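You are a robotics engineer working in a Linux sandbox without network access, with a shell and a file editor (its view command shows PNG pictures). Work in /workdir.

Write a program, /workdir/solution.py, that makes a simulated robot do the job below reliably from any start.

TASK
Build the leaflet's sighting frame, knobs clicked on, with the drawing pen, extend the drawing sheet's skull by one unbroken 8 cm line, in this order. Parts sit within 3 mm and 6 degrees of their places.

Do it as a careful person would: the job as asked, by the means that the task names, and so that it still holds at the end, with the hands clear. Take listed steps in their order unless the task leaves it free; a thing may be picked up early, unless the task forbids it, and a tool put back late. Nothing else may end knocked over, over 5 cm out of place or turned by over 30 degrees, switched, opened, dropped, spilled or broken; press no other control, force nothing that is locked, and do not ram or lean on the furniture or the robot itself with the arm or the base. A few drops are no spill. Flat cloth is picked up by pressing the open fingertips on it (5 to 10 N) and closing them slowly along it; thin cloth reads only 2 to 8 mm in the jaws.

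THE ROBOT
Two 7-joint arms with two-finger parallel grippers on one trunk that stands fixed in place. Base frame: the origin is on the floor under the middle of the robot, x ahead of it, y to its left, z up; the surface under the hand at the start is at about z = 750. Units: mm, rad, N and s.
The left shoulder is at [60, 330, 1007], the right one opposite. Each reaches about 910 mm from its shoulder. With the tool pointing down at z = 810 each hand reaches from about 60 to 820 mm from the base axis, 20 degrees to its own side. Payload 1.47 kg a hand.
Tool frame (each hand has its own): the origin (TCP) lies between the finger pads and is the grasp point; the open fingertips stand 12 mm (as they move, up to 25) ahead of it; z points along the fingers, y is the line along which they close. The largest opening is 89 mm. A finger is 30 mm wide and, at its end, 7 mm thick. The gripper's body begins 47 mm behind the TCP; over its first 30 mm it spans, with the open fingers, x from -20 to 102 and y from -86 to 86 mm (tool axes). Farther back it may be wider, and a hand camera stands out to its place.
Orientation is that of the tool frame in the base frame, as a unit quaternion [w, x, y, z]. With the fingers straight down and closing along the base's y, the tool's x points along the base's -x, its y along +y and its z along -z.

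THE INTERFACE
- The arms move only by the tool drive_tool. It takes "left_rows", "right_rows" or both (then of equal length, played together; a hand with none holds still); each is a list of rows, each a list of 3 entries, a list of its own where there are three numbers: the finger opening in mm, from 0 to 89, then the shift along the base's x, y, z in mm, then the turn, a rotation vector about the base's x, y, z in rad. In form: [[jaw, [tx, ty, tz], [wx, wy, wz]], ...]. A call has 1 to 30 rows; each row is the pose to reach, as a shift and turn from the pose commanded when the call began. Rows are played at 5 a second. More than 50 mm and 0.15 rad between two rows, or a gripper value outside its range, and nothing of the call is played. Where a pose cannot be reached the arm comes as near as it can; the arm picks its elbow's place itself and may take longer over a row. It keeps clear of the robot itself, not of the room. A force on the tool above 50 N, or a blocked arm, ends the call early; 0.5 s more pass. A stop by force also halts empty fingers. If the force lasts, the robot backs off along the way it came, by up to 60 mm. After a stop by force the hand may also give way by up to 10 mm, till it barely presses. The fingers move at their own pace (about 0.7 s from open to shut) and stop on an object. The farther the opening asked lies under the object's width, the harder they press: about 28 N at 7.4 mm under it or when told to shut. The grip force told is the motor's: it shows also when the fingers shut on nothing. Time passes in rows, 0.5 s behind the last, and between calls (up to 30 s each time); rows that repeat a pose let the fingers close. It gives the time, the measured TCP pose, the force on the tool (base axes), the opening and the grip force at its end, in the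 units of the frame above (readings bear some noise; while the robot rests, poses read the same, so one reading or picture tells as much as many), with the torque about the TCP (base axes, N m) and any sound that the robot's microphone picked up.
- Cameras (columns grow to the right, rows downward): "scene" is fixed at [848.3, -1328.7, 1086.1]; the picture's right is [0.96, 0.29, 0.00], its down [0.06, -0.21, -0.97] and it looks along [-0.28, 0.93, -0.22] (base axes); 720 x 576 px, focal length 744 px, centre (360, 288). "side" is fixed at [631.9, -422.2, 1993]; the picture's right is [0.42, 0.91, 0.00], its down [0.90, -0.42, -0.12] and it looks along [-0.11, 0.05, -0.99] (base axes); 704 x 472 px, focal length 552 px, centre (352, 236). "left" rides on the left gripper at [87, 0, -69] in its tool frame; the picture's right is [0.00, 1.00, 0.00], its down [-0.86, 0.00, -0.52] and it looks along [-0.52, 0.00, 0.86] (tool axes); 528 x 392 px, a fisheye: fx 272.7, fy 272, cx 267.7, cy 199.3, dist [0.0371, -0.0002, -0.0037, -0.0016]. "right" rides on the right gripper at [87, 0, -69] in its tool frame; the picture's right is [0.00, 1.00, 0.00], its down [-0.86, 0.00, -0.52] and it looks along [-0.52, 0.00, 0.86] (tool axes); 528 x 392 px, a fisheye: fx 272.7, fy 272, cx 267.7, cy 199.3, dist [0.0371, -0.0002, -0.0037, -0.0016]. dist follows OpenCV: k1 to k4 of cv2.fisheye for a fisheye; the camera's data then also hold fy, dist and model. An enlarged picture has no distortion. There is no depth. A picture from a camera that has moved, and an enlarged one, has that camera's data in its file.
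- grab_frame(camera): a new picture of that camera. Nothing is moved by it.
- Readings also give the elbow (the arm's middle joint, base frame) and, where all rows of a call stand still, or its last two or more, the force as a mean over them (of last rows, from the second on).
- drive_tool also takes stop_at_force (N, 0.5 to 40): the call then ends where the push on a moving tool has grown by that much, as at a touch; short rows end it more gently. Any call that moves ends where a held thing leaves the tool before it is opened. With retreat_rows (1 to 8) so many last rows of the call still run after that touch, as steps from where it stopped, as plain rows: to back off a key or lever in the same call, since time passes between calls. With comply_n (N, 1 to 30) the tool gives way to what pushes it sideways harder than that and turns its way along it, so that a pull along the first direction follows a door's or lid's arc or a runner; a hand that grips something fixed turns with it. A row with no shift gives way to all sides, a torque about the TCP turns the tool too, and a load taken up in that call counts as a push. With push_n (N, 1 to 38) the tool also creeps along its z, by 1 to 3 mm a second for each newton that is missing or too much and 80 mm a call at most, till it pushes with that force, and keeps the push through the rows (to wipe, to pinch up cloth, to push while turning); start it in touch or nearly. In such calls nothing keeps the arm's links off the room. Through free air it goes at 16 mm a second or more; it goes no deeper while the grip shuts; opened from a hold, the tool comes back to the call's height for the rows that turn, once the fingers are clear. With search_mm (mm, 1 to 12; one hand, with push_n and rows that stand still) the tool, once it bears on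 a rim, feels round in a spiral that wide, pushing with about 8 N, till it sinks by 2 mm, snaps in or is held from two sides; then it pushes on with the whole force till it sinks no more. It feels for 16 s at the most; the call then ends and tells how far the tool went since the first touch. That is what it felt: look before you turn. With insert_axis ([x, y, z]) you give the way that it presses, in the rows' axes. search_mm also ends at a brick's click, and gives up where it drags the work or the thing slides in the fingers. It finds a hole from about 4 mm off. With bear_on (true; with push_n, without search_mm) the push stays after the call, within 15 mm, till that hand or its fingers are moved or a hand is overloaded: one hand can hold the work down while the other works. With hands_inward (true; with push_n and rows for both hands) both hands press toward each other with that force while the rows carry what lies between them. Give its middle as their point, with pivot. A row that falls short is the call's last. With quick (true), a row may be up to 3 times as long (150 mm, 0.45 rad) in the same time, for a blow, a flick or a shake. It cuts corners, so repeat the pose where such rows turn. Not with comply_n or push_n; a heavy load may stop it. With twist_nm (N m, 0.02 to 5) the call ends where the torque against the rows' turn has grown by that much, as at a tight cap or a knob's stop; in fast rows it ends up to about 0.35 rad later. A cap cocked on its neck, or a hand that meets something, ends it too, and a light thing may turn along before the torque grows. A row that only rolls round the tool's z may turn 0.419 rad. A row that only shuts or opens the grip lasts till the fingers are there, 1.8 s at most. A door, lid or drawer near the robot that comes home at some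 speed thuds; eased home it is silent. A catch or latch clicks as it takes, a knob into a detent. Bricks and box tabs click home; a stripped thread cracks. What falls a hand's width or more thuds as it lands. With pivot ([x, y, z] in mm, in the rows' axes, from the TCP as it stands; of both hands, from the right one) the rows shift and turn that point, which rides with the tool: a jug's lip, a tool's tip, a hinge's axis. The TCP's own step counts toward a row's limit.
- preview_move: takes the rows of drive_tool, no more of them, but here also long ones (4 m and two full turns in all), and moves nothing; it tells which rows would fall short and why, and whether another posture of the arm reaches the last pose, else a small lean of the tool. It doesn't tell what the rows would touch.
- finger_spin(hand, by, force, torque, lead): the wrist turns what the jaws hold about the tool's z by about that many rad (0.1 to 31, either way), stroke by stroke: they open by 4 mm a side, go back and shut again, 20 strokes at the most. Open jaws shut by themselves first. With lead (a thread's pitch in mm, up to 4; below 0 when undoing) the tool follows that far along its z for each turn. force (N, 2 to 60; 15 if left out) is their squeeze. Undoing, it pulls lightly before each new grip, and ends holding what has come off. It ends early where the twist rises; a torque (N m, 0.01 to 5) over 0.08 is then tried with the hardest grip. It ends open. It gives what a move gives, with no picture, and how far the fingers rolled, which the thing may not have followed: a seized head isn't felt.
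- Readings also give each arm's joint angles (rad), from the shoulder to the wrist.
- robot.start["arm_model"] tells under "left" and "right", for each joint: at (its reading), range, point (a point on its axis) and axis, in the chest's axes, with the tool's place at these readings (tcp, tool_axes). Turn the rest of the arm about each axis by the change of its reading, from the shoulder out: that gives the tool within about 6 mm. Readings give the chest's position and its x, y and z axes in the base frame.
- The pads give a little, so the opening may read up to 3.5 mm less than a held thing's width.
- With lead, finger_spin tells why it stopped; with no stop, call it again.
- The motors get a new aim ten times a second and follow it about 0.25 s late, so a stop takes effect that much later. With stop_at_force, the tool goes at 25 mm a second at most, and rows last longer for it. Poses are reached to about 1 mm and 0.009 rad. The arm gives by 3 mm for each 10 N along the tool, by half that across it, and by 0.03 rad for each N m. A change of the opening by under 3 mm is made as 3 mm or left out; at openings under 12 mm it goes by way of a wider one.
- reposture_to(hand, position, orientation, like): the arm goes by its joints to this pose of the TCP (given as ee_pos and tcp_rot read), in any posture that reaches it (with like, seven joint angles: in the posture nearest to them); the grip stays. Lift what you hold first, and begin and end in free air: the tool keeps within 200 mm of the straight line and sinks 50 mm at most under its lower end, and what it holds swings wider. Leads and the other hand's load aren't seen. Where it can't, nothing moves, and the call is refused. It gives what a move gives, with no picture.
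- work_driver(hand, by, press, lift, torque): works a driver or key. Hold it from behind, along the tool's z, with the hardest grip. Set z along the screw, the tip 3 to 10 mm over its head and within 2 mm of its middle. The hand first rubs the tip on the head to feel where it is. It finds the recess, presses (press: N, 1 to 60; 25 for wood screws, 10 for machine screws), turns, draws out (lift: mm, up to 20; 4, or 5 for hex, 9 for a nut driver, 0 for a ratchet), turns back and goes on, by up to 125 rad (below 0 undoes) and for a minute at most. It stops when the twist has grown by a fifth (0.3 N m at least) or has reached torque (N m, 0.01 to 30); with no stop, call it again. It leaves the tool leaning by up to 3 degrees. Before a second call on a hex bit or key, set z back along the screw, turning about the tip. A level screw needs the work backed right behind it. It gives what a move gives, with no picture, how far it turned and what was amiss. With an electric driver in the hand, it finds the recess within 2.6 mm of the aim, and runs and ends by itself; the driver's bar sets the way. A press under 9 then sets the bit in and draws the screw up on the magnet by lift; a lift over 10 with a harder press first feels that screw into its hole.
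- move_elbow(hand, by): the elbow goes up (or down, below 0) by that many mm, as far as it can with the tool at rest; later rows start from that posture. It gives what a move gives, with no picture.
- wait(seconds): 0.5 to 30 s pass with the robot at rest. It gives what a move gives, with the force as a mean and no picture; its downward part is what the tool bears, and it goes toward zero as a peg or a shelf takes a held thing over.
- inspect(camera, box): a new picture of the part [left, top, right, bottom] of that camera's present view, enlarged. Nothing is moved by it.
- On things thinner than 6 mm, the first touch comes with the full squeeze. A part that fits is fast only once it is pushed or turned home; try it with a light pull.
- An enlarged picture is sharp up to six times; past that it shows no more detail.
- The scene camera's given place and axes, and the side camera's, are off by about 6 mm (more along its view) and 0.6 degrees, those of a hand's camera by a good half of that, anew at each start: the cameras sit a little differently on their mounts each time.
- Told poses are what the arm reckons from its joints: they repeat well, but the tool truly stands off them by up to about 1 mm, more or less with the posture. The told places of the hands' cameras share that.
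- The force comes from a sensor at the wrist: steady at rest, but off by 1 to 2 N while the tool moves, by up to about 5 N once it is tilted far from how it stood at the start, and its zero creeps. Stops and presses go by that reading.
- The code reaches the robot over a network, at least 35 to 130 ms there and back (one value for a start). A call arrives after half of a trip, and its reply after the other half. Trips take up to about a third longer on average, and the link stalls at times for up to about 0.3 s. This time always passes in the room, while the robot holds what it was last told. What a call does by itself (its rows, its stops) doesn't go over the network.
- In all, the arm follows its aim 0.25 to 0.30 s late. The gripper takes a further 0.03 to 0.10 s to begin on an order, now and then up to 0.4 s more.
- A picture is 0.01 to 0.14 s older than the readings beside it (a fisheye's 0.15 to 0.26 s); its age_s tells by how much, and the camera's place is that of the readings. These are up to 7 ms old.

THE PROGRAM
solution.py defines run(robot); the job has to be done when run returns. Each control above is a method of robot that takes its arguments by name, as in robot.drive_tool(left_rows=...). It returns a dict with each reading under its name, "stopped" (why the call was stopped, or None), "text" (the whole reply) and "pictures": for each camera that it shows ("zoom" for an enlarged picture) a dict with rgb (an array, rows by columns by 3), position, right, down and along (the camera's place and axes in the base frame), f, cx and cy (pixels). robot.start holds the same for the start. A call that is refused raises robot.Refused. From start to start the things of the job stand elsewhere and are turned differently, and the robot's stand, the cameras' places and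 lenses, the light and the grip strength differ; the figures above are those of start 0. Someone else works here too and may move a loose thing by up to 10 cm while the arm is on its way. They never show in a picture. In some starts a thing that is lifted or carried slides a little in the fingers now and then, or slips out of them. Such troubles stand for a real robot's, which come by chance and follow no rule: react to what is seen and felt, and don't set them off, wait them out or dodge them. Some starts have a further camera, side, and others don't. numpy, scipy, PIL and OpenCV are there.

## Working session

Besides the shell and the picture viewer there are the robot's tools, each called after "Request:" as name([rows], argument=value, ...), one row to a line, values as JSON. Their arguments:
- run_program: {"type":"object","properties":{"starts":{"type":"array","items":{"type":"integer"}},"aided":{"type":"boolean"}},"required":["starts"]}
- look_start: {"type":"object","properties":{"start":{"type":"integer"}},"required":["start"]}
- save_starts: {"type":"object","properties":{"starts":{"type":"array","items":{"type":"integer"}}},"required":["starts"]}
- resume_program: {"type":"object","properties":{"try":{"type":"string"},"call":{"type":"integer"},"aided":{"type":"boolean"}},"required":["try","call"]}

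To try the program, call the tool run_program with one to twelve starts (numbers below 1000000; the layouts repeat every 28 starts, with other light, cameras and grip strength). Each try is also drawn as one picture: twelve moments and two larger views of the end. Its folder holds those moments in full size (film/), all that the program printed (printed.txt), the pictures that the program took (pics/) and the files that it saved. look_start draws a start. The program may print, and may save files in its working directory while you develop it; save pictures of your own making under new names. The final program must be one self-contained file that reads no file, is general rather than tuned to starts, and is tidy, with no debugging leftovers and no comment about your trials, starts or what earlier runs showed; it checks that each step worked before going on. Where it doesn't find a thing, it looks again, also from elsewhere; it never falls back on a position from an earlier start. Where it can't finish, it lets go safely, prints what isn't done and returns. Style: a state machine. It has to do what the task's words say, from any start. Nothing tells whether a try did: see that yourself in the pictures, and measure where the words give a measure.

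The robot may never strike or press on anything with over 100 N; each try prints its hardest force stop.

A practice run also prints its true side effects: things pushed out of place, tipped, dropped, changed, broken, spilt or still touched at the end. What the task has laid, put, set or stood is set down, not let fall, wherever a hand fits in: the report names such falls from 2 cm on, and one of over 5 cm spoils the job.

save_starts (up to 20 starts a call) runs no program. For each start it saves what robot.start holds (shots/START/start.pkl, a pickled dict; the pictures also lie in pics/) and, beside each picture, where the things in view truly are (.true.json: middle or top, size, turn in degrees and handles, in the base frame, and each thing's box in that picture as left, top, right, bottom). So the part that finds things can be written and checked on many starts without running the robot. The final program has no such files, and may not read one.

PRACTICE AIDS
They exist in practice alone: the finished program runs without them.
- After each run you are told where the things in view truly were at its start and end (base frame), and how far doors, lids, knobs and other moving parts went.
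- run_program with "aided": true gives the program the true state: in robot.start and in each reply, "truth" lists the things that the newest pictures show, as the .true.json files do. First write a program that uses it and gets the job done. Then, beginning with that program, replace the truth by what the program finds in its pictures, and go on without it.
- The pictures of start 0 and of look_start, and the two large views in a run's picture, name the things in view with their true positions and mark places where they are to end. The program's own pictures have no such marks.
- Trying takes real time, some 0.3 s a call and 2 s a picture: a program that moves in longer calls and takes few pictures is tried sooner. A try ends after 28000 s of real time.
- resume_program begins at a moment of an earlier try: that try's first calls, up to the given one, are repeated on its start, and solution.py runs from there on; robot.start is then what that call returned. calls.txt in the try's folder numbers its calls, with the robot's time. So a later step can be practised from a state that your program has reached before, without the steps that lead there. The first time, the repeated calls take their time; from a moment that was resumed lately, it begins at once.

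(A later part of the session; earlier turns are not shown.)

```bash
cd /workdir && cat src/g_bench.py
```

```text
# ---------------------------------------------------------------------------- the bench

class Bench:
    """Where everything on the table is believed to be."""

    def __init__(self):
        self.table = Thing('table', None, [upright(1500, 1500, 30)], flat(0, 0, TABLE_Z - 30))
        self.shoulders = Thing('shoulders', None, [flat(60, y, 0) @ upright(70, 70, 330) for y in (-330, 330)],
                               flat(0, 0, TABLE_Z))
        self.board = Thing('board', plate_shape(180, 115, 18), board_solids())
        self.base = Thing('base', base_shape(), [upright(100, 75, 22)])
        self.leaflet = Thing('leaflet', leaflet_shape(), [
            upright(210, 97, 3), beam((0, -96, 0), (0, 40, 268), 16, 212), solid((-160, -40, 0), (160, 97, 200))])
        self.helper = Thing('helping hand', None, [])
        self.pen = drawing_pen()
        self.parts = [*kit(), self.pen]

    def things(self, *but):
        fixtures = self.table, self.shoulders, self.board, self.base, self.leaflet, self.helper
        return [thing for thing in (*fixtures, *self.parts) if thing.pose is not None and thing not in but]

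    def obstacles(self, *but):
        return np.array([thing.pose @ box for thing in self.things(*but) for box in thing.solids])

    def screens(self, *but):
        """The things that may hide something from a camera."""
        return [(thing.pose, thing.shape) for thing in self.things(*but) if thing.shape]

    def covers(self, plate, point):
        return np.all(np.abs(apply(inverse(plate.pose), point)[:2]) < np.diag(plate.solids[0])[:2])

    def level(self, point):
        """The height of the table, board or base at a point."""
        return TABLE_Z + max([0, *(2 * plate.solids[0][2, 2] for plate in (self.board, self.base)
                                   if self.covers(plate, point))])

    def move(self, plate, T):
        """Note where a large thing is, together with the parts that are on it."""
        for part in self.parts:
            if part.pose is not None and plate.pose is not None and self.covers(plate, part.pose[:3, 3]):
                part.pose = T @ inverse(plate.pose) @ part.pose
        plate.pose = T

    def seat(self, part):
        return self.base.pose @ pose(part.seat)

    def known_places(self, part):
        """The poses that a part has in its place on the board, and on its way down to its seat."""
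        heights = np.arange(0, part.entry + 10, 12)
        return [self.board.pose @ pose(part.slot), *(raised(self.seat(part), dz) for dz in heights)] if part.slot else []

    def free_spots(self, part, near):
        """Points of the bare table, well apart and with room round them, the roomiest and nearest first."""
        others, found = self.obstacles(part, self.table), []
        spots = [np.array([x, y, TABLE_Z]) for x in TABLE_FRONT + np.arange(60, 241, 30) for y in range(-420, 621, 40)]
        rooms = [(spot, gaps(pose(spot) @ upright(part.size, part.size, 150), others).min()) for spot in spots]
        for spot, room in sorted(rooms, key=lambda pair: norm(pair[0] - near[:3, 3]) - 8 * pair[1]):
            if room > 15 and all(norm(spot - other) > 100 for other in found):
                found.append(spot)
        return found


def corners(thing, T=None):
    return apply(thing.pose if T is None else T, thing.lattice((-1, 1)))


def pivot(part, T):
    """A level frame in the middle of a part that is in the pose T."""
    return pose(apply(T, part.middle))


def both_ends(part, T):
    """A part's pose, and its pose upside down if that looks the same; a round one is spun so that y lies level."""
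    poses = [T, T @ pose(2 * part.middle, (np.pi, 0, 0))][:1 + part.flips]
    return [P @ pose(turn=UP * np.arctan2(-P[2, 1], -P[2, 0]) * (part.turns == ROUND)) for P in poses]


def is_near(part, T, distance):
    """Whether a part is in the pose T, give or take its symmetry, `distance` and 5 degrees."""
    apart = min((inverse(T) @ P for P in both_ends(part, part.pose)), key=lean_of)
    twist = 0 if part.turns == ROUND else wrap(yaw_of(apart), 2 * np.pi / part.turns)
    offset = (apply(apart, part.middle) - part.middle) * (1, 1, 0.75)
    return norm(offset) < distance and max(lean_of(apart), abs(twist)) < np.radians(5)


def swung_poses(shot, part, tool, T):
    """Poses between the pads in which a picture from the side may show a part that was held in the pose T."""
    plane = tool @ pose((0, 0, 12), (-np.pi / 2 * np.sign(apply(inverse(tool), shot.eye)[1]), 0, 0))
    back, pads = inverse(plane), plane @ solid((-14, -12, -1), (14, 14, 1))
    rest = shifted(back @ T, -apply(back @ T, part.middle) * (1, 1, 0))
    view = Shot(shot.picture, back @ shot.camera, back @ shot.tool, shot.opening)
    search = OutlineSearch(view, part, 0 * UP, part.size + 12, min(1.5, part.size / 30))
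    poses = (plane @ P for _, P in search.best(rest, np.arange(0, 2 * np.pi, min(0.2, 3 / part.size)), 100))
    return [P for P in poses if gaps(P @ np.array(part.solids), pads).min() < 0][:12]


def fit_held(side, own, part, T):
    """Fit a held part, last seen in the pose T, to a picture from the side and one from its own hand."""
    fingers, fits = [(own.tool, finger_blocks(own.opening))], []
    for guess in [*swung_poses(side, part, own.tool, T), *(raised(T, -slide) for slide in (0, 5, 10))]:
        frame = shifted(own.tool, apply(guess, part.middle) - own.tool[:3, 3])
        fit = fit_shape([(side, part.shape), (own, part.edge_on or part.shape)], guess, SWUNG, frame, fingers)
        fits.append(Fit(min(both_ends(part, fit.pose), key=lean_of), fit.support, 2 * fit.in_view,
                        tone_of([side, own], part, fit.pose, fingers)))
    return max(fits, key=lambda fit: fit.evidence)


SEARCH_REACH = 150.0


def set_on(part, T, point):
    """A part, turned as in the pose T, with its middle over a point and its underside level with it."""
    return shifted(T, point - [*apply(T, part.middle)[:2], apply(T, part.shape.points)[:, 2].min()])


def outline_guesses(shot, part, spot, reach, bench):
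    """Poses round a spot of the table in which a picture may show a part, the likeliest first."""
    cell = min(1.5, (reach + part.size) / 60)
    search, found = OutlineSearch(shot, part, spot + 9 * UP, reach, cell), []
    for rest in (*part.rests, *part.leans):
        rest = set_on(part, rest, 0 * UP)
        tiles = 1 if corners(part, rest)[:, 2].max() * reach < 5000 else 3
        step = 7 if part.turns == ROUND and abs(rest[2, 2]) > 0.99 else min(0.3, 5 / part.size)
        for score, T in search.best(rest, np.arange(0, 2 * np.pi, step), 3, tiles):
            ray = apply(T, part.middle) - shot.eye
            floors = {bench.level(apply(T, part.middle)), min(map(bench.level, corners(part, T)))}
            found += [(score, shifted(T, ray / ray[2] * (floor - TABLE_Z - 9))) for floor in floors]
    return [T for _, T in sorted(found, key=lambda guess: -guess[0])]


def tone_of(shots, part, T, others):
    """How well the pictures show a part's colour where it would be in the pose T."""
    core = apply(T, part.lattice((-0.5, 0, 0.5)))
    seen = [likeness(shot.sample(shot.project(core)[None])[0], part.colour)[shot.sees(core, others)] for shot in shots]
    return np.concatenate([[0], *seen]).mean()


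def fit_loose(shots, part, T, bench):
    """Fit a part that may rest anyhow, from a guess that is least sure along the first picture's view."""
    middle = apply(T, part.middle)
    frame = pose(middle, np.pi * unit(UP + unit(shots[0].eye - middle)))
    others = bench.screens(bench.board, bench.base)
    fit = fit_shape([(shot, part.shape) for shot in shots], T, ANYHOW, frame, others)
    fit.tone = tone_of(shots, part, fit.pose, others)
    return fit


def guess_poses(shots, part, spot, reach, bench, hints):
    """The poses, round a spot of the table or near one of the hints, in which two pictures best show a part."""
    fits = [fit_loose(order, part, T, bench) for order in (shots, shots[::-1])
            for T in outline_guesses(order[0], part, spot, reach, bench)[:20]]
    fits = [fit for fit in fits if gaps(pivot(part, fit.pose) @ upright(1, 1, 1), bench.obstacles()).min() > 0
            and gaps(fit.pose @ np.array(part.solids), bench.obstacles()).min() > -9]
    fits += [fit_loose(shots, part, T, bench) for T in hints]
    distinct = []
    for fit in sorted(fits, key=lambda fit: -fit.evidence):
        if all(norm(apply(fit.pose, part.middle) - apply(other.pose, part.middle)) > 15 for other in distinct):
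            distinct.append(fit)
    return distinct


def settled(part, T, bench):
    """A fitted pose, right way up; where it is about to stand or lie on a top, made to do just that."""
    T = min(both_ends(part, T), key=lean_of)
    middle = apply(T, part.middle)
    if lean_of(T) < max(2 / part.size, np.radians(part.rights + 1)):
        T = flat(*middle - part.middle, yaw_of(T))
    lowest = min(apply(T, part.shape.points), key=lambda point: point[2] - bench.level(point))
    gap = lowest[2] - bench.level(lowest)
    return raised(T, -gap) if abs(gap) < 2.5 else T


def square(centre, half):
    return centre + half * np.array([(1, 1, 0), (1, -1, 0), (-1, 1, 0), (-1, -1, 0)])


def best_fit(shots, shape, guesses, prior, others=()):
    fits = [fit_shape([(shot, shape) for shot in shots], T, prior, others=others) for T in guesses]
    return max(fits, key=lambda fit: fit.support)
```

```bash
cd /workdir && cat src/h_plan.py
```

```text
# ---------------------------------------------------------------------------- planning

JAW_PLAY = 14.0         # how much wider than a part the jaws open to take it
TIGHT_PLAY = 8.0        # the same for a part that lies, and for letting go
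WIDE_OPEN = 88.0
HOVER = 22.0            # how far over the frame a part is held while it is lined up
RISE = 70.0             # how far over a part the hand stops to look at it
STAND_OFF = 40.0        # how much of the way from there goes along the fingers
PITCHES = (0.0, 0.15, -0.15, 0.35, -0.35, 0.6, -0.6, 0.85, -0.85, 1.1, -1.1)
MEETING_POINTS = [(400, 0, 960), (400, 130, 900), (380, -110, 990)]


def over(T):
    """Where the hand stops to look before it goes to T."""
    return raised(backed(T, STAND_OFF), RISE - STAND_OFF)


def strain(arm, T, rise, opening, obstacles):
    """How awkward it is to get between T and `rise` over it; infinite if impossible."""
    hand = T @ hand_solids(opening)
    if T[2, 2] > 0.3 or gaps(hand, obstacles).min() < 0.5:
        return np.inf
    postures = []
    for dz in (rise, 0):
        postures.append(arm.model.solve(raised(T, dz)))
        if postures[-1] is None:
            return np.inf
    path = [flat(0, 0, dz) @ hand for dz in np.arange(15, rise + 15, 15)]
    path += [P @ hand_solids(opening) for P in (backed(T, STAND_OFF), over(T)) if rise and T[2, 2] > -0.99]
    room = gaps(np.concatenate([*path, arm.model.solids(postures[-1], opening)]), obstacles)
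    if room.min() < 0.5:
        return np.inf
    return (2 * np.exp(-room / 8).sum() + 3 * np.exp(-min(map(arm.model.margin, postures)) / 0.15)
            + 0.03 * norm(turn_between(arm.aim, T)))


def turned_poses(T, turns):
    return [T @ pose(turn=UP * 2 * np.pi * k / turns) for k in range(turns)]


def easiest(arm, poses, grip, rise, opening, obstacles):
    """Of several poses of a part, the one that is easiest to come down to, with its strain."""
    strains = [(T, strain(arm, T @ grip, rise, opening, obstacles)) for T in poses]
    return min(strains, key=lambda pair: pair[1], default=(None, np.inf))


def outlook(arm, point, distance, obstacles, slant=0 * UP, bearing=(0.1, 0, 0)):
    """A tool pose from which the camera looks down at a point, or None.

    `slant` moves the camera off the vertical; `bearing` turns the point off the picture's middle.
    """
    inward = unit((arm.shoulder - point) * (1, 1, 0))
    for lean in np.arange(0, 1.3, 0.25):
        back = unit(UP + slant + lean * inward)
        camera = pose(point + distance * back, np.pi * unit(UP + back)) @ pose(turn=(np.pi, 0, 0))
        poses = [T @ inverse(pose(turn=bearing)) for T in turned_poses(camera, 8)]
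        T, cost = easiest(arm, poses, inverse(arm.mount), 0, WIDE_OPEN, obstacles)
        if cost < 1.5:
            return T @ inverse(arm.mount)
    return None


def two_outlooks(arm, points, distance, bench, slant):
    """Tool poses that show points from two sides, with little in the way; none if there are no two."""
    centre, obstacles = points.mean(0), bench.obstacles()
    goals = [outlook(arm, centre, distance, obstacles, slant + side) for side in (0 * UP, *0.5 * circle(6))]

    def back(T):
        return unit((T @ arm.mount)[:3, 3] - centre)

    def hidden(T):
        eye = centre + distance * back(T)
        shares = [shape.hides(apply(inverse(P), points), apply(inverse(P), eye)) for P, shape in bench.screens()]
        return np.any(shares, axis=0).mean() + 0.3 * norm(back(T) - unit(UP + slant))

    goals = sorted((T for T in goals if T is not None), key=hidden)
    return next(([goals[0], T] for T in goals[1:] if norm(back(T) - back(goals[0])) > 0.3), [])


def within_reach(arm, T):
    """The posture for T, drawn toward the shoulder as far as it takes to be reached."""
    inward = unit((arm.shoulder - T[:3, 3]) * (1, 1, 0))
    postures = (arm.model.solve(shifted(T, distance * inward)) for distance in range(0, 200, 20))
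    return next((joints for joints in postures if joints is not None), None)


def find_route(arm, goal, obstacles):
    """Two postures: the hand goes straight to the first, by the joints to the second, then straight to the goal.

    Where it can, it leaves room for its load to slide and swing down.
    """
    carried = np.array([*hand_solids(max(arm.opening, arm.jaw)), *arm.load()])

    def straight_is_clear(end, posture):
        via = arm.model.forward(posture)[0]
        steps = np.linspace(end, via, 2 + int(norm((via - end)[:3, 3]) / 15))
        needed = np.minimum(gaps(end @ carried, obstacles) - 1, 8)
        return np.all(gaps([T @ carried for T in steps], obstacles) >= needed)

    def swept(posture, hang):
        T = arm.model.forward(posture)[0]
        return [*arm.model.solids(posture, 0)[-2:], *T @ carried, pose(T[:3, 3]) @ upright(10, 10, -hang)]

    for hang, back, z in product((arm.hang(), 1), (0, 100), np.arange(min(arm.aim[2, 3], goal[2, 3]), 1250, 20)):
        vias = (backed(T, back) for T in (arm.aim, goal))
        first, second = (within_reach(arm, at_height(T, max(z, T[2, 3]))) for T in vias)
        first = arm.joints if first is None else first
        if (second is not None and gaps([swept(q, hang) for q in np.linspace(first, second, 40)], obstacles).min() > 20
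                and straight_is_clear(arm.aim, first) and straight_is_clear(goal, second)):
            return first, second
    raise Blocked(f'there is no free way for the {arm.side} arm')


# ---------------------------------------------------------------------------- choosing a grip

@dataclass
class Way:
    """How a part gets from where it is to where it goes next."""
    starts: list                    # its equivalent poses; once an arm is chosen, the best alone
    grip: np.ndarray                # the tool in its frame
    width: float
    play: float
    cost: float
    arm: Arm = None
    end: np.ndarray = None
    purpose: str = 'lay'            # or 'seat', 'present', 'drag' or 'draw'


def stands(T):
    return lean_of(T) < 0.35


def standing_picks(part, T):
    return [Way(turned_poses(P, part.turns), grip, part.width, JAW_PLAY, 0.1 * rank)
            for P in both_ends(part, T) if stands(P) for rank, grip in enumerate(part.grips)]


def low_grip(point, depth, width, yaw, pitch, roll):
    """A tool pose with `point` between the pads, whose lowest corners reach `depth` under it."""
    slope = abs(np.sin(pitch))
    aside = max(0.0, 15 - depth / (2 * slope + 1e-6))
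    behind = (depth - (16 - aside) * slope) / np.cos(pitch)
    return hand_down(point, yaw, pitch, roll) @ pose((np.sign(pitch) * aside, 0, behind - fingertip(width)))


def grips_across(part, T, hold, side, pitch):
    """Picks across a part in the pose T at one of its holds, the deepest and squarest first."""
    half, axes = np.diag(part.solids[0])[:3], T[:3, :3].T
    across, upward = sorted(np.delete([0, 1, 2], np.argmax(half + UP)), key=lambda k: abs(axes[k, 2]) + half[k] // 30)
    across, rolls = (1, (0.0, 0.08, -0.08, 0.15, -0.15)) if part.turns == ROUND else (across, (0.0,))
    closing, width = side * axes[across], 2 * half[across]
    starts = turned_poses(T, part.turns) if abs(T[2, 2]) > 0.999 else [T]
    for share, roll in product((1.0, 0.75, 0.5), rolls):
        depth = share * (min(half[upward], 10) - 1.2 - abs(roll) * (width / 2 + TIGHT_PLAY / 2 + 7.5))
        tool = low_grip(apply(T, hold), depth, width, np.arctan2(-closing[0], closing[1]), pitch,
                        roll + np.arcsin(closing[2]))
        if depth > 1.4:
            yield Way(starts, inverse(T) @ tool, width, TIGHT_PLAY, 1.5 - share + 0.8 * abs(pitch) + 5 * abs(roll))


def loose_picks(part, T, obstacles):
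    """For each hold and slant of the hand, the best pick that is clear of the part's own shape and of obstacles."""
    def is_clear(way):
        hand = way.grip @ hand_solids(way.width + way.play)
        return gaps(hand, part.solids).min() > 0.5 and any(gaps(P @ hand, obstacles).min() > 0.5 for P in way.starts)

    found = []
    for P, (rank, hold), side, pitch in product(both_ends(part, T), enumerate(part.holds), (1, -1), PITCHES):
        way = next(filter(is_clear, grips_across(part, P, hold, side, pitch)), None)
        if way and (P[2, 2] > -0.5 or not part.flips):
            found.append(replace(way, cost=way.cost + 0.2 * rank))
    return found


def reachable(ways, arms, obstacles):
    """The picks that an arm can make, the easiest first.  The first arm is preferred."""
    found = []
    for (rank, arm), way in product(enumerate(arms), ways):
        start, cost = easiest(arm, way.starts, way.grip, RISE, way.width + way.play, obstacles)
        if cost < np.inf:
            found.append(replace(way, starts=[start], arm=arm, cost=way.cost + cost + 0.3 * rank))
    return sorted(found, key=lambda way: way.cost)


def best_way(ways, ends, rise, obstacles, purpose='lay'):
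    """Of the reachable picks, the best that also reaches one of the poses `ends`; else None."""
    best = None
    for way in ways:
        if best and way.cost > best.cost - 0.3:
            break
        shut = way.grip @ hand_solids(way.width)
        open_ends = [T for T in ends if gaps(T @ shut, obstacles).min() > 0]
        end, cost = easiest(way.arm, open_ends, way.grip, rise, way.width + TIGHT_PLAY, obstacles)
        if way.cost + cost < (best.cost if best else np.inf):
            best = replace(way, end=end, cost=way.cost + cost, purpose=purpose)
    return best


def poses_on(spots, part, rests):
    """A part over each of the spots in each of the rests, turned all ways."""
    return [flat(*spot, yaw) @ set_on(part, rest, 0 * UP)
            for spot in spots for rest in rests for yaw in np.arange(8) * np.pi / 4]


def level_rests(part):
    return [T for rest in part.rests for T in turned_poses(rest, 1 if part.turns == ROUND else 2)]


class Planner:
    """Finds the next way for a part of the frame.  Its plans take reachable picks and give a way or None."""

    def __init__(self, bench, part, T, arms):
        self.bench, self.part, self.pose, self.both = bench, part, T, arms
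        self.arms = [arm for arm in arms if not arm.part]
        self.obstacles = bench.obstacles(part)

    @cached_property
    def spots(self):
        """Free spots of the table from which the part, once it stands there, can be seated."""
        return [spot for spot in self.bench.free_spots(self.part, self.pose)[:7]
                if self.to_seat(reachable(standing_picks(self.part, pose(spot)), self.both, self.obstacles))][:4]

    def way(self):
        """A way to the part's seat; else one that stands it up; else one to where that can be done."""
        part, T = self.part, self.pose
        return (self.to_seat(reachable(standing_picks(part, T), self.arms, self.obstacles)) or self.onward(T)
                or self.to_lie(self.picks(T)))

    def way_from(self, hold, keep):
        """A way on for a held part: to its seat if the hold is one to `keep`, else to where it is taken anew."""
        plans = [self.to_seat, self.to_stand, self.to_other_hand, self.to_lie][0 if keep else 1:]
        return next(filter(None, (plan([hold]) for plan in plans)), None)

    def picks(self, T):
        ways = standing_picks(self.part, T) + loose_picks(self.part, T, self.obstacles)
        return reachable(ways, self.arms, self.obstacles)

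    def onward(self, T):
        ways = self.picks(T)
        if stands(T):
            return self.to_seat(ways) or self.to_stand(ways) or self.to_other_hand(ways)
        if self.part.rights:
            return self.to_stand(ways) or self.to_seat(ways)
        return self.to_seat(ways) or self.to_other_hand(ways) or self.to_stand(ways)

    def to_seat(self, ways):
        seats = turned_poses(raised(self.bench.seat(self.part), self.part.fall), self.part.turns)
        return best_way(ways, seats, lift_off(self.part), self.obstacles, 'seat')

    def to_stand(self, ways):
        """Stand the part on the bare table, unless it is too thin for that."""
        rests = tipped({0, self.part.rights}) if self.part.rests else []
        return best_way(ways, poses_on(self.spots, self.part, rests), RISE, self.obstacles)

    def to_other_hand(self, ways):
        """Hold the part up, upright, for the other hand to take it on from there."""
        part, ends = self.part, poses_on(MEETING_POINTS, self.part, [STANDING])
        takes = [T @ grip @ hand_solids(part.width + JAW_PLAY)
                 for T in turned_poses(STANDING, part.turns) for grip in part.grips]
        ways = [way for way in ways if self.bench.helper.pose is None and any(
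            gaps(way.grip @ hand_solids(way.width + way.play), take).min() > 2 for take in takes)]
        for plan, way in product((self.to_seat, self.to_stand), ways[:12]):
            giver, taker, opening = way.arm, self.both[way.arm is self.both[0]], way.width + TIGHT_PLAY
            costs = [sum(strain(giver, backed(T @ way.grip, back), 0, opening, self.obstacles) for back in (0, 90))
                     for T in ends]
            for T in [ends[k] for k in np.argsort(costs)[:6] if costs[k] < 3]:
                around = np.array([*self.obstacles, *giver.model.solids(giver.model.solve(T @ way.grip), opening)])
                if plan(reachable(standing_picks(part, T), [taker], around)):
                    return replace(way, end=T, purpose='present')
        return None

    def to_lie(self, ways):
        """Lay the part on the bare table where it can be taken onward."""
        ends = poses_on(self.spots, self.part, level_rests(self.part))
        moves = (best_way(ways, [T], RISE, self.obstacles) for T in ends)
        return next((way for way in moves if way and self.onward(way.end)), None)


def over_bare_table(arm, bench):
    """A pose from which the hand can lower its load, however that hangs, onto the bare table; or None."""
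    poses = [hand_down(spot + 50 * UP, yaw, pitch) for spot in bench.free_spots(arm.part, arm.tool)
             for yaw in np.arange(8) * np.pi / 4 for pitch in (0.0, 0.3, 0.6, 0.9)]
    costs = [strain(arm, T, arm.hang(), arm.opening + TIGHT_PLAY, bench.obstacles()) + 3 * T[2, 2] for T in poses]
    return raised(poses[np.argmin(costs)], arm.hang() - 30) if min(costs, default=np.inf) < np.inf else None


def fingertips_on(point, heading):
    """Poses of the closed hand that touch a point with the fingertips' front edge, and how far they reach back."""
    yaw, tip = np.arctan2(heading[1], heading[0]), fingertip(0)
    level = [(hand_down(point - lead * heading + tip * UP, yaw + turn), 2 * lead)
             for turn, lead in ((0, 12), (np.pi, 12), (np.pi / 2, 5), (-np.pi / 2, 5))]
    leaning = [(hand_down(point, yaw + turn, pitch) @ pose((np.sign(pitch) * 15, 0, -tip)), 5)
               for turn in np.arange(8) * np.pi / 4 for pitch in (0.4, -0.4, 0.75)]
    return level + leaning


def plan_drag(bench, part, arms):
    """A stroke of the closed fingertips on top of a part that draws it into the open; None if there is none.

    A part that rolls falls behind the fingertips, which limits the stroke.
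    """
    T, obstacles, ways = part.pose, bench.obstacles(part), []
    points = apply(T, part.lattice(np.linspace(-1, 1, 9)))
    foot = points[points[:, 2].argmin()]
    for heading, far in product(circle(16), (20, 42)):
        rooms = np.array([gaps(shifted(T, step * heading) @ np.array(part.solids), obstacles)
                          for step in np.linspace(0, far, 4)])
        ahead = foot + (far + 10) * heading
        if np.any(rooms < np.minimum(rooms[0], 2) - 1) or bench.level(ahead) < bench.level(foot):
            continue
        crowding = 10 * np.exp(-rooms[-1] / 20).sum() + 40 * np.exp((TABLE_FRONT - ahead[0]) / 50) - far / 40
        rolls = (part.turns == ROUND) * norm(np.cross(T[:3, 2], heading))
        for hold in apply(T, part.holds[:3]):
            top = np.r_[hold[:2], points[norm(points[:, :2] - hold[:2]) < 18, 2].max() + 1]
            for tool, span in fingertips_on(top, heading):
                cost = crowding + max(0, rolls * far / 2 - span) / 4 + tool[2, 2]
                ways.append(Way([T], inverse(T) @ tool, 0, 0, cost, end=shifted(T, far * heading)))
    strokes = (best_way(reachable([way], arms, obstacles), [way.end], RISE, obstacles, 'drag')
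               for way in sorted(ways, key=lambda way: way.cost))
    return next(filter(None, strokes), None)


def lift_off(part):
    """How far the hand rises from a part's seat to be clear of the frame."""
    return max(60, part.entry + HOVER - part.fall)


# ---------------------------------------------------------------------------- the line

LINE_LENGTH = 84.0      # 1 mm of it lies on the sketch, and the tip trails the hand by up to 3 mm


def plan_pen_way(bench, ways, home, write):
    """Of the ways to hold the pen, one that can write with it, or else put it back at `home`."""
    obstacles = bench.obstacles(bench.pen)
    return (best_way(ways, turned_poses(flat(*home[:2, 3], SHEET_Z), 24 if write else 0), 30, obstacles, 'draw')
            or best_way(ways, turned_poses(home, 36), RISE, obstacles))


def plan_lines(sketch, view):
    """Lines that carry on a sketch's loose end over blank paper, the least bent first."""
    end, heading = loose_end(sketch)
    start, lines = end - heading, []
    for bend in sorted(np.arange(-1.2, 1.21, 0.2), key=abs):
        finish = start + apply(pose(turn=UP * bend), LINE_LENGTH * heading)
        crosses = norm(strip(start, finish, 8, 0.2)[::5, :1] - sketch[::4]).min() < 3
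        if not crosses and not view.at(view.no_paper, strip(start, finish, -8, 8)).any():
            lines.append((start, finish))
    return lines


def plan_stroke(arm, lines, obstacles):
    """The best of the lines and the pen's pose at its start; None if none can be drawn.

    The pen is drawn nearly along the jaws' closing line: across it, it would swivel in the pads.
    """
    grip, best, least = inverse(arm.held), None, np.inf
    for rank, (start, end) in enumerate(lines):
        for T in turned_poses(pose(start), 24):
            askew = norm(np.cross((T @ grip)[:3, 1], unit(end - start)))
            cost = 0.2 * rank + askew
            if askew < 0.4 and cost < least:
                cost += sum(strain(arm, shifted(T, way) @ grip, 30, arm.opening, obstacles) for way in (0, end - start))
                if cost < least:
                    best, least = ((start, end), T), cost
    return best
```

```bash
cd /workdir && sed -n 1,330p src/j_job.py
```

```text
# ---------------------------------------------------------------------------- the job

GOOD_FIT = 0.4
MAX_SETBACKS = 12       # for any one part, counting its detours
PRESS = 2.3             # how far under a top the pen or the fingertips are aimed, which gives about 3.5 N

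# How far a pose may be off, along and about the axes, when it is fitted anew.
ON_A_TOP = (3, 3, 0.5, 0.002, 0.002, 0.03)
IN_A_SLOT = (2, 2, 0.3, 0.025, 0.005, 0.02)
JUST_PLACED = (1.5, 1.5, 1.5, 0.015, 0.015, 0.03)
ANYHOW = (2.5, 2.5, 8, 0.1, 0.1, 0.05)
IN_THE_JAWS = (1.5, 0.15, 3, 0.0012, 0.02, 0.0012)
SWUNG = (3, 0.3, 3, 0.003, 0.04, 0.003)
SLID_DOWN = (0.2, 0.15, 3, 0.0012, 0.004, 0.0012)


class Job:
    """The state machine.  Each state is a method that returns the next state, or None at the end."""

    def __init__(self, robot):
        self.robot = robot
        self.arms = [Arm(robot, 'right'), Arm(robot, 'left')]       # the working arm comes first
        self.parked = False                                         # whether the other is out of the way
        self.bench = Bench()
        self.part = self.way = None
        self.setbacks = 0                                           # with this part
        self.misses = 0                                             # of these, since it was last taken
        self.witness = None                                         # the hand that sees how it lies in the jaws
        self.lean = np.zeros(3)                                     # how far its mate stands off its place
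        self.home = None                                            # where the pen lay
        self.lines = []                                             # where its line may go
        self.drawn = False

    def run(self):
        state = self.calibrate
        while state:
            try:
                state = state()
            except (Trouble, self.robot.Refused) as trouble:
                print(f'Setback: {trouble}')
                state = self.after_setback(state)
        self.report()

    def after_setback(self, state):
        self.setbacks += 1
        self.misses += 1
        if state in (self.give_up, self.withdraw):
            return self.withdraw if state == self.give_up else None
        return self.recover if self.setbacks <= MAX_SETBACKS else self.give_up

    def report(self):
        missing = [f'seating the {part.name}' for part in self.bench.parts if part.slot and not part.done]
        missing += ['drawing the line'] * (not self.drawn)
        missing += ['putting the pen back'] * (self.home is not None and not self.bench.pen.done)
        print(f'Not done: {", ".join(missing)}.' if missing else 'The frame is built and the line is drawn.')

    # ------------------------------------------------------------------ getting about

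    @property
    def arm(self):
        return self.arms[0]

    def travel(self, arm, goal):
        """Take a hand, and what it holds, to a pose by a free way; with a load, the last stretch by touch."""
        obstacles = [*self.bench.obstacles(), *self.arms[arm is self.arm].solids()]
        start, end = find_route(arm, goal, np.array(obstacles))
        first, second = (arm.model.forward(joints)[0] for joints in (start, end))
        last = (second - goal)[:3, 3]
        near = shifted(goal, unit(last) * min(norm(last), 35 if arm.part else 0))
        if arm.go(first) or arm.swing(start, end) or arm.go(near) or arm.go(goal, step=10, stop_at_force=5):
            raise Trouble(f'the {arm.side} arm was stopped on its way')

    def park(self, arm):
        side = np.sign(arm.shoulder[1])
        self.travel(arm, hand_down((150, 700 * side, 1150), 0.4 * side))

    def stand_back(self, arm):
        """Take a hand to where it overlooks its own side of the table."""
        self.travel(arm, hand_down((400, 170 if arm.side == 'left' else -220, 1090), 0.0, 0.35))

    def take_turn(self, arm):
        """Make `arm` the working one, with the other parked at its side."""
        if arm is not self.arm:
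            self.arms.reverse()
            self.parked = False
        if not self.parked:
            try:
                self.park(self.arms[1])
            except Blocked:
                self.stand_back(arm)
                self.park(self.arms[1])
            self.parked = True

    def view(self, points, goal):
        """An enlarged picture, of some points and at least 125 mm across, from a tool pose; None if there is none."""
        try:
            self.travel(self.arm, goal)
        except Blocked:
            return None
        return self.arm.zoom(points, max(10, (125 - np.ptp(points, axis=0).max()) / 2))

    # ------------------------------------------------------------------ finding things

    def calibrate(self):
        for arm in self.arms:
            arm.go(at_height(arm.aim, max(arm.aim[2, 3], 1090)))
            if not arm.calibrate():
                raise Trouble(f'the {arm.side} camera does not show its fingers')
        return self.survey

    def survey(self):
        """Look over the table with both hands and find the board, the base and the leaflet."""
        bench, shots, first = self.bench, {}, self.part is None
        self.parked = False
        for arm in self.arms:
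            self.stand_back(arm)
            shots[arm.side] = arm.look()
        self.find_large(bench.board, shots['left'], 100, 300, range(-180, 0, 2))
        self.find_large(bench.base, shots['right'], -150, 330, range(0, 360, 3))
        self.find_large(bench.leaflet, shots['right'], -600, 220, range(-110, -70, 2))
        if first:
            self.find_parts(shots['left'], shots['right'])
        return self.resume

    def find_large(self, thing, shot, y, reach, degrees):
        """Find one of the large things in an overview; one that was found before may have been moved."""
        centre, yaws, known = np.array([400, y, TABLE_Z]), np.radians(degrees), thing.pose is not None
        if known:
            centre, reach, yaws = thing.pose[:3, 3], 130, yaw_of(thing.pose) + np.radians(range(-45, 46, 3))
        others = [*self.bench.screens(thing), *self.arm.screens()]
        guesses = [T for _, T in OutlineSearch(shot, thing, centre, reach, 3).best(STANDING, yaws, 4)]
        found = best_fit([shot], thing.shape, guesses, ON_A_TOP, others)
        if known and best_fit([shot], thing.shape, [thing.pose], np.divide(ON_A_TOP, 3), others).support > found.support - 0.06:
            return
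        if found.support < GOOD_FIT:
            raise Trouble(f'the {thing.name} was not found')
        self.bench.move(thing, levelled(found.pose, TABLE_Z))

    def find_parts(self, left, right):
        """Take the parts to be in their places on the board; the small ones may stand beside it."""
        bench, board = self.bench, self.bench.board
        parts = [part for part in bench.parts if part.slot]
        board.pose = max(turned_poses(board.pose, 2), key=lambda T: sum(
            best_fit([left], part.shape, [T @ pose(part.slot)], IN_A_SLOT).support for part in parts[:3]))
        for part in parts:
            part.pose = board.pose @ pose(part.slot)
            if part.tint is None or any(search_colour(shot, part.tint, 1.8 * part.height, apply(part.pose, part.middle),
                                                      10 + part.height) for shot in (left, right)):
                continue
            spots = search_colour(right, part.tint, 1.8 * part.height, [400, -150, TABLE_Z] + part.middle, 330)
            spots = [spot for spot in spots if not bench.covers(board, spot)]
            part.pose = flat(*spots[0][:2], TABLE_Z) if spots else None

    def search(self):
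        """Look for a part whose place is not known: where it was last seen, then all over the table."""
        part, bench = self.part, self.bench
        spots = [np.array([x, y, TABLE_Z]) for x in (370, 650) for y in (-420, -160, 100, 360)]
        near = np.array([600, -50, TABLE_Z]) if part.last_seen is None else np.r_[part.last_seen[:2], TABLE_Z]
        found = Fit(None, 0.0, 0.0)
        for slant, needed, tries in ((0 * UP, 0.5, 3), (0.3 * circle(3)[self.setbacks % 3], 0.42, 6)):
            for spot in [near, *sorted(spots, key=lambda spot: norm(spot - near))]:
                if found.evidence > needed:
                    break
                self.take_turn(min(self.arms, key=lambda arm: norm(spot - arm.shoulder) - 200 * (arm is self.arm)))
                wide = self.spot_part(square(spot, SEARCH_REACH), 340, SEARCH_REACH, slant, bench.known_places(part))
                likely = [guess for guess in wide[:tries]
                          if guess.evidence > max(needed - 0.15, wide[0].evidence - tries / 30)]
                close = [fit for guess in likely
                         for fit in self.spot_part(corners(part, guess.pose), 200, 12, slant, [guess.pose])[:1]]
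                found = max([found, *close], key=lambda fit: fit.evidence)
        if found.evidence < 0.35:
            print(f'The {part.name} cannot be found.')
            return self.give_up
        part.pose = settled(part, found.pose, bench)
        return self.take_stock

    def spot_part(self, points, distance, reach, slant, hints):
        """Look at some points from two sides; the poses, within `reach` of their middle, that the part may have."""
        distance = max(distance, 1.4 * np.ptp(points[:, :2], axis=0).max() * (reach < SEARCH_REACH))
        shots = [self.view(points, goal) for goal in two_outlooks(self.arm, points, distance, self.bench, slant)]
        spot = np.r_[points.mean(0)[:2], TABLE_Z]
        return guess_poses(shots, self.part, spot, reach, self.bench, hints) if shots and all(shots) else []

    def take_stock(self):
        """A part that was lost may turn out to be in its seat."""
        part, bench = self.part, self.bench
        if part.name == 'knob' and norm(apply(part.pose, part.middle) - apply(bench.seat(part), 13 * UP)) < 4:
            part.pose = bench.seat(part)
            return self.press
        if part.slot and is_near(part, bench.seat(part), 2.5):
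            part.pose, part.done = bench.seat(part), True
        return self.choose

    # ------------------------------------------------------------------ taking a part

    def choose(self):
        """Pick the next part, and the arm and grip that suit both its place and where it goes."""
        part = next((part for part in self.bench.parts if not part.done), None)
        if part is not self.part:
            self.part, self.setbacks, self.misses = part, 0, 0
        if part is None:
            return self.withdraw
        if self.setbacks > MAX_SETBACKS:
            return self.give_up
        if part.pose is None:
            return self.search
        self.way = self.plan()
        if self.way is None:
            raise Trouble(f'there is no way to take the {part.name}')
        part.pose = self.way.starts[0]
        self.take_turn(self.way.arm)
        return self.approach

    def plan(self):
        """A way for the part.  One that is hemmed in, or was missed again and again, is dragged clear first."""
        bench, part = self.bench, self.part
        planner = Planner(bench, part, part.pose, self.arms)
        if part is bench.pen:
            way = plan_pen_way(bench, planner.picks(part.pose), part.pose if self.home is None else self.home,
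                               not self.drawn)
        else:
            way = planner.way()
        if self.setbacks and not self.arms[1].part and (way is None or self.misses % 4 == 3):
            return plan_drag(bench, part, self.arms) or way
        return way

    def approach(self):
        """Hover over the part and see exactly where it is."""
        arm, part, T = self.arm, self.part, self.part.pose
        hover = over(T @ self.way.grip)
        aside = hover[:3, 1] * np.sign(hover[:3, 1] @ (arm.shoulder - hover[:3, 3]))
        self.travel(arm, shifted(hover, part.peek * aside * (abs(aside[2]) < 0.2)))
        if arm.jaw < WIDE_OPEN:
            arm.set_jaw(WIDE_OPEN)
        views, others = [(arm.zoom(corners(part)), part.shape)], self.bench.screens(part)
        if lean_of(T) > 0.02:
            found = fit_shape(views, T, (2, 2, 0.5, 0.01, 0.01, 0.02), pivot(part, T), others)
            part.pose = found.pose
        else:
            found = fit_shape(views, T, (5, 5, 0.3, 0, 0, 0) if part.tint else IN_A_SLOT, others=others)
            foot = apply(found.pose, 0 * UP if part.peek else part.middle)
            part.pose = flat(*foot[:2], T[2, 3], yaw_of(found.pose))
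        if found.support < GOOD_FIT:
            raise Trouble(f'the {part.name} is not where it was')
        if part is self.bench.pen and self.home is None:
            self.home = part.pose
        return self.drag if self.way.purpose == 'drag' else self.grasp

    def grasp(self):
        arm, part, way = self.arm, self.part, self.way
        goal = part.pose @ way.grip
        arm.set_jaw(way.width + way.play)
        arm.move(backed(goal, STAND_OFF))
        if arm.move(goal, 10, stop_at_force=4):
            if norm((arm.tool - goal)[:3, 3]) > 3:
                raise Trouble(f'the fingers met something beside the {part.name}')
            arm.move(raised(arm.aim, 1))
        arm.set_jaw(0)
        if not -3.5 < arm.opening - way.width < 1.5:
            raise Trouble(f'the fingers missed the {part.name}')
        arm.part, arm.held = part, shifted(inverse(way.grip), apply(inverse(arm.tool), goal[:3, 3]) * (1, 0, 1))
        part.pose, self.misses, self.witness = None, 0, arm
        return self.take_over if self.arms[1].part else self.lift

    def lift(self):
        if self.arm.move(raised(self.arm.aim, 30), 10):
            raise Trouble(f'the {self.part.name} does not come free')
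        return self.use

    def use(self):
        """Go on with the held part."""
        self.take_turn(self.arm)
        if self.way.purpose == 'draw':
            return self.draw if self.lines else self.read_sketch
        return {'seat': self.carry, 'lay': self.lay, 'present': self.present}[self.way.purpose]

    def holds_still(self, close_up=None):
        """Whether the holding hand sees the part about where it was in the jaws; if so, that is noted exactly."""
        arm, part = self.arm, self.part
        shots = [shot for shot in (arm.zoom(corners(part, arm.tool @ arm.held), 15), close_up) if shot]
        found = fit_shape([(shot, part.edge_on or part.shape) for shot in shots], arm.tool @ arm.held,
                          SLID_DOWN if part.name == 'knob' else IN_THE_JAWS, arm.tool)
        held = inverse(arm.tool) @ found.pose
        slide = apply(held @ inverse(arm.held), (0, 0, 20)) - (0, 0, 20)
        if found.support < 0.52 or norm(slide) > 2.8 or norm(turn_between(held, arm.held)) > 0.035:
            return False
        arm.held = held
        return True

    def check_hold(self, close_up=None):
        if self.witness is self.arm and not self.holds_still(close_up):
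            raise Trouble(f'the {self.part.name} has slid in the jaws')

    def let_go(self, rise):
        arm, part = self.arm, self.part
        part.pose, arm.part = arm.tool @ arm.held, None
        arm.set_jaw(self.way.width + TIGHT_PLAY)
        arm.move(raised(arm.aim, rise), 20)

    def lay(self):
        """Set the held part down at the end of its way."""
        arm, part, end = self.arm, self.part, self.way.end
        self.travel(arm, raised(end @ inverse(arm.held), 35))
        self.check_hold()
        goal = end @ inverse(arm.held)
        arm.move(raised(goal, 25))
        arm.move(raised(goal, -6), 5, stop_at_force=3)
        if (arm.tool - goal)[2, 3] > 20:
            raise Trouble(f'something is in the way of the {part.name}')
        self.let_go(RISE)
        part.pose = settled(part, end, self.bench)
        self.setbacks += 1
        return self.check if part is self.bench.pen and self.drawn else self.choose

    # ------------------------------------------------------------------ detours

    def drag(self):
        """Draw the part into the open under the closed fingertips."""
        arm, part, way = self.arm, self.part, self.way
        touch, stroke = part.pose @ way.grip, (way.end - way.starts[0])[:3, 3]
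        arm.set_jaw(0)
        arm.move(raised(touch, 10))
        arm.move(raised(touch, -6), 2, stop_at_force=2)
        arm.move(at_height(touch, arm.tool[2, 3] - PRESS))
        arm.move(shifted(arm.aim, stroke), 3, stop_at_force=12)
        arm.move(raised(arm.aim, RISE), 10)
        arm.set_jaw(WIDE_OPEN)
        part.last_seen, part.pose = apply(part.pose, part.middle) + stroke, None
        self.setbacks += 1
        self.misses += 1
```

```bash
cd /workdir && sed -n 331,700p src/j_job.py
```

```text
        return self.search

    def present(self):
        """Hold the part upright for the other hand, which goes on from here."""
        arm, part = self.arm, self.part
        self.travel(arm, self.way.end @ inverse(arm.held))
        self.check_hold()
        arm.move(self.way.end @ inverse(arm.held))
        part.pose = arm.tool @ arm.held
        self.bench.helper = Thing('helping hand', finger_blocks(arm.opening),
                                  inverse(arm.tool) @ arm.model.solids(arm.joints, self.way.width + TIGHT_PLAY), arm.tool)
        self.arms.reverse()
        return self.choose

    def take_over(self):
        """Both hands hold the part: the one that brought it lets go."""
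        giver = self.arms[1]
        giver.part = self.bench.helper.pose = None
        giver.set_jaw(giver.opening + TIGHT_PLAY)
        giver.move(backed(giver.aim, 90), 15)
        self.parked = False
        return self.lift

    # ------------------------------------------------------------------ seating a part

    def seat(self):
        """The held part's pose in its seat, turned as its way has it."""
        seat = self.bench.seat(self.part)
        return min(turned_poses(seat, self.part.turns), key=lambda T: norm(turn_between(T, self.way.end)))

    def goal(self):
        """Where the tool has to be for the held part to sit in its seat."""
        return shifted(self.seat(), self.lean) @ inverse(self.arm.held)

    def carry(self):
        self.lean = np.zeros(3)
        self.travel(self.arm, raised(self.goal(), self.part.entry + HOVER))
        return self.align

    def align(self):
        """See how the part lies in the jaws and where its seat is, and line them up."""
        arm, part, bench, base = self.arm, self.part, self.bench, self.bench.base
        eye = (arm.tool @ arm.mount)[:3, 3]
        mate = min(part.mates, key=lambda mate: norm(mate.pose[:3, 3] - eye), default=None)
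        mouth = apply(mate.pose, UP * (mate.height - 8)) if mate else apply(self.seat(), UP * part.entry)
        close = arm.zoom([mouth, mouth + HOVER * UP], 18)
        self.check_hold(close)
        views = [(shot, base.shape) for shot in (arm.zoom(corners(base), 5), close) if shot]
        found = fit_shape(views, base.pose, (2, 2, 0.2, 0.001, 0.001, 0.015),
                          others=[*bench.screens(base), *arm.screens()])
        if found.support < GOOD_FIT:
            raise Trouble('the base is not where it was')
        bench.move(base, levelled(found.pose, TABLE_Z))
        if len(part.mates) == 1:
            found = fit_shape([(close, mate.shape)], mate.pose, (1, 1, 0.3, 0.003, 0.003, 0.01), pose(mouth),
                              [*bench.screens(mate), *arm.screens()])
            if found.support > GOOD_FIT:
                top = UP * (mate.height - 8)
                self.lean = (apply(found.pose, top) - apply(bench.seat(mate), top)) * (1, 1, 0)
        arm.move(raised(self.goal(), part.entry + 2), 10)
        return self.insert

    def insert(self):
        """Lower the part until it touches; where it lands on a rim, feel round for the opening."""
        arm, part, goal = self.arm, self.part, self.goal()
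        arm.sounds = ''
        for feel in (True, True, False):
            arm.move(raised(goal, part.fall or -3), 5, stop_at_force=5)
            short = (arm.tool - goal)[2, 3] - part.fall
            if short < (7.5 if part.name == 'knob' else 3.5):
                return self.release
            if feel:
                arm.follow([arm.aim] * 2, push_n=8, search_mm=3, insert_axis=[0, 0, -1])
                arm.move(at_height(goal, arm.tool[2, 3] + 1))
        raise Trouble(f'the {part.name} stops {short:.0f} mm short of its seat')

    def release(self):
        self.let_go(lift_off(self.part))
        self.part.pose = shifted(self.seat(), self.lean)
        return self.press if self.part.name == 'knob' else self.check

    def press(self):
        """Push a knob home with the closed fingertips, taking out the arm's sideways give."""
        part, obstacles = self.part, self.bench.obstacles(self.part)
        tips = Way(turned_poses(part.pose, ROUND), hand_down((0, 0, part.height + fingertip(0))), 0, 0, 0)
        way = next(iter(reachable([tips], [self.arm], obstacles) or reachable([tips], self.arms, obstacles)), None)
        if way is None:
            raise Trouble('the knob is out of reach')
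        arm, touch = way.arm, way.starts[0] @ way.grip
        self.take_turn(arm)
        arm.set_jaw(0)
        self.travel(arm, raised(touch, 12))
        arm.move(raised(touch, -4), 4, stop_at_force=3)
        for _ in range(16):
            if 'snap' in arm.sounds or arm.force[2] > 42:
                break
            arm.move(shifted(arm.aim, [*(touch - arm.tool)[:2, 3], -np.clip(0.3 * (48 - arm.force[2]), 1, 3)]))
        home = 'snap' in arm.sounds or arm.force[2] > 42 and abs(arm.tool - touch)[2, 3] < 2
        arm.move(raised(touch, 40), 4)
        if not home:
            raise Trouble('the knob did not click')
        return self.check

    def check(self):
        """See that the part is where it belongs."""
        arm, part, bench = self.arm, self.part, self.bench
        arm.set_jaw(WIDE_OPEN)
        found = fit_shape([(arm.zoom(corners(part)), part.edge_on or part.shape)], part.pose, JUST_PLACED,
                          pivot(part, part.pose), bench.screens(part))
        placed, part.pose = part.pose, found.pose
        if found.support < GOOD_FIT or not is_near(part, placed, 15 if part is bench.pen else 3):
            raise Trouble(f'the {part.name} is not in its place')
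        part.pose, part.done = placed, True
        return self.choose

    # ------------------------------------------------------------------ drawing

    def read_sheet(self, centre, reach, side=1):
        """A top view of the sheet round a point, taken past the held pen; None if there is none."""
        centre = np.r_[centre[:2], SHEET_Z]
        goal = outlook(self.arm, centre, 270, self.bench.obstacles(), bearing=(0.15, 0.4 * side, 0))
        shot = goal is not None and self.view(square(centre, reach), goal)
        return InkView(shot, centre, reach, self.arm.screens()) if shot else None

    def read_sketch(self):
        """Find the sketch round the pen's place, and the lines that could extend it."""
        for offset, side in product([0 * UP, *140 * circle(6)], (1, -1)):
            wide = self.read_sheet(self.home[:3, 3] + offset, 130, side)
            sketch = wide.sketch() if wide else ()
            close = self.read_sheet(sketch.mean(0), 70, side) if len(sketch) > 500 else None
            sketch = close.sketch() if close else ()
            self.lines = plan_lines(sketch, wide) if close and close.shows_all(sketch) else []
            if self.lines:
                return self.draw
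        raise Trouble('the sketch was not found')

    def draw(self):
        """Stand the pen on the sketch and draw the line in one stroke."""
        arm = self.arm
        stroke = plan_stroke(arm, self.lines, self.bench.obstacles())
        if stroke is None:
            raise Trouble('the pen cannot be brought to the sketch')
        (start, end), T = stroke
        self.travel(arm, raised(T @ inverse(arm.held), 30))
        self.check_hold()
        goal = T @ inverse(arm.held)
        arm.move(raised(goal, 8), 10)
        arm.rest()
        unloaded = arm.force[2]
        arm.move(raised(goal, -8), 1, stop_at_force=2)
        goal = at_height(goal, arm.tool[2, 3] - PRESS)
        arm.move(goal)
        arm.rest()
        if arm.force[2] - unloaded < 1.5:
            raise Trouble('the pen does not bear on the paper')
        self.lines = [(start, end)]
        arm.move(shifted(goal, end - start), 1)
        arm.move(raised(arm.aim, 30), 6)
        return self.check_line

    def check_line(self):
        """See that the line has no gap; else it is gone over again."""
        (start, end), = self.lines
        views = (self.read_sheet((start + end) / 2, 55, side) for side in (1, -1))
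        verdicts = (view.shows_line(start, end) for view in views if view)
        if next((verdict for verdict in verdicts if verdict is not None), True) is False:
            raise Trouble('the line has a gap')
        self.drawn = True
        return self.go_on

    # ------------------------------------------------------------------ setbacks and endings

    def recover(self):
        """Get clear, and forget where the part was unless it is still held."""
        part = self.part
        if part is None:
            return self.calibrate
        if self.arms[1].part:
            self.retreat(self.arm)
            self.arms.reverse()
            self.bench.helper.pose = None
            self.way = replace(self.way, purpose='present', end=part.pose, width=self.arm.opening)
        arm = self.arm
        if arm.part and arm.opening < 1.5:
            part.pose, arm.part = arm.tool @ arm.held, None
        if part.pose is not None:
            part.last_seen, part.pose = apply(part.pose, part.middle), None
        self.retreat(arm)
        return self.examine if arm.part else self.survey

    def examine(self):
        """See from the side, with the other hand, how the part lies in the jaws."""
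        (arm, other), part = self.arms, self.part
        self.witness = None
        self.take_turn(arm)
        self.travel(arm, hand_down((400, 0.2 * arm.shoulder[1], 1120)))
        centre, closing = arm.tool[:3, 3] - (15 + part.size / 2) * UP, np.array([0, np.sign(other.shoulder[1]), 0])
        goal = outlook(other, centre, 190 + part.size, np.array([*self.bench.obstacles(), *arm.solids()]), 3 * closing)
        if goal is not None:
            self.parked = False
            self.travel(other, goal)
            side, own = (hand.zoom(centre, 20 + 1.3 * part.size) for hand in (other, arm))
            found = fit_held(side, own, part, arm.tool @ arm.held)
            if found.support > GOOD_FIT:
                arm.held, self.witness = inverse(arm.tool) @ found.pose, other
        if self.holds_still():
            self.witness = arm
        return self.survey

    def retreat(self, arm):
        """Take a hand straight up, letting go of all but the part that it carries."""
        arm.sounds = ''
        if not arm.part:
            arm.set_jaw(min(WIDE_OPEN, arm.opening + TIGHT_PLAY))
        arm.move(raised(arm.aim, np.clip(1000 - arm.aim[2, 3], 60, 150)), 10)
        if not arm.part:
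            arm.set_jaw(WIDE_OPEN)

    def resume(self):
        """Go on after a survey.  A hold that neither hand can make out is given up for a new one."""
        if not self.arm.part:
            return self.choose
        return self.go_on if self.witness or not self.part.rests else self.set_down

    def go_on(self):
        """Plan anew from how the part lies in the jaws.  A hold that fails again and again is not kept."""
        arm, part, bench = self.arm, self.part, self.bench
        hold = Way([arm.tool @ arm.held], inverse(arm.held), arm.opening, TIGHT_PLAY, 0, arm)
        can_set_down = part.rests and over_bare_table(arm, bench) is not None
        keep = self.misses < 3 and abs(arm.opening - self.way.width) < 4
        if part is bench.pen:
            way = plan_pen_way(bench, [hold], self.home, keep and not self.drawn)
        else:
            planner = Planner(bench, part, hold.starts[0], self.arms)
            way = planner.way_from(hold, keep) or (None if can_set_down else planner.to_seat([hold]))
        if way is None and not can_set_down:
            raise Trouble(f'there is no way on with the {part.name} as it is held')
        self.way = way or self.way
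        return self.use if way else self.set_down

    def set_down(self):
        """Put the part on the bare table, to take it anew."""
        if not self.lower_load():
            raise Trouble(f'there is no place to set the {self.part.name} down')
        self.part.last_seen, self.part.pose = self.arm.tool[:3, 3], None
        self.setbacks += 1
        return self.search

    def lower_load(self, anywhere=False):
        """Lower the held part until it touches and let go; False if the bare table is out of reach."""
        arm = self.arm
        self.take_turn(arm)
        goal = arm.aim if anywhere else over_bare_table(arm, self.bench)
        if goal is None:
            return False
        self.travel(arm, goal)
        arm.move(at_height(goal, TABLE_Z), 10, stop_at_force=3)
        self.let_go(RISE)
        return True

    def give_up(self):
        """Set down what is held: on the bare table, or else right below."""
        if self.arms[1].part:
            self.arms.reverse()
            self.bench.helper.pose = self.part.pose = None
            self.parked = False
        if self.arm.part and not self.lower_load():
            self.lower_load(anywhere=True)
        return self.withdraw

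    def withdraw(self):
        for arm in self.arms[:1 if self.parked else 2]:
            self.park(arm)
        return None


def run(robot):
    Job(robot).run()
```

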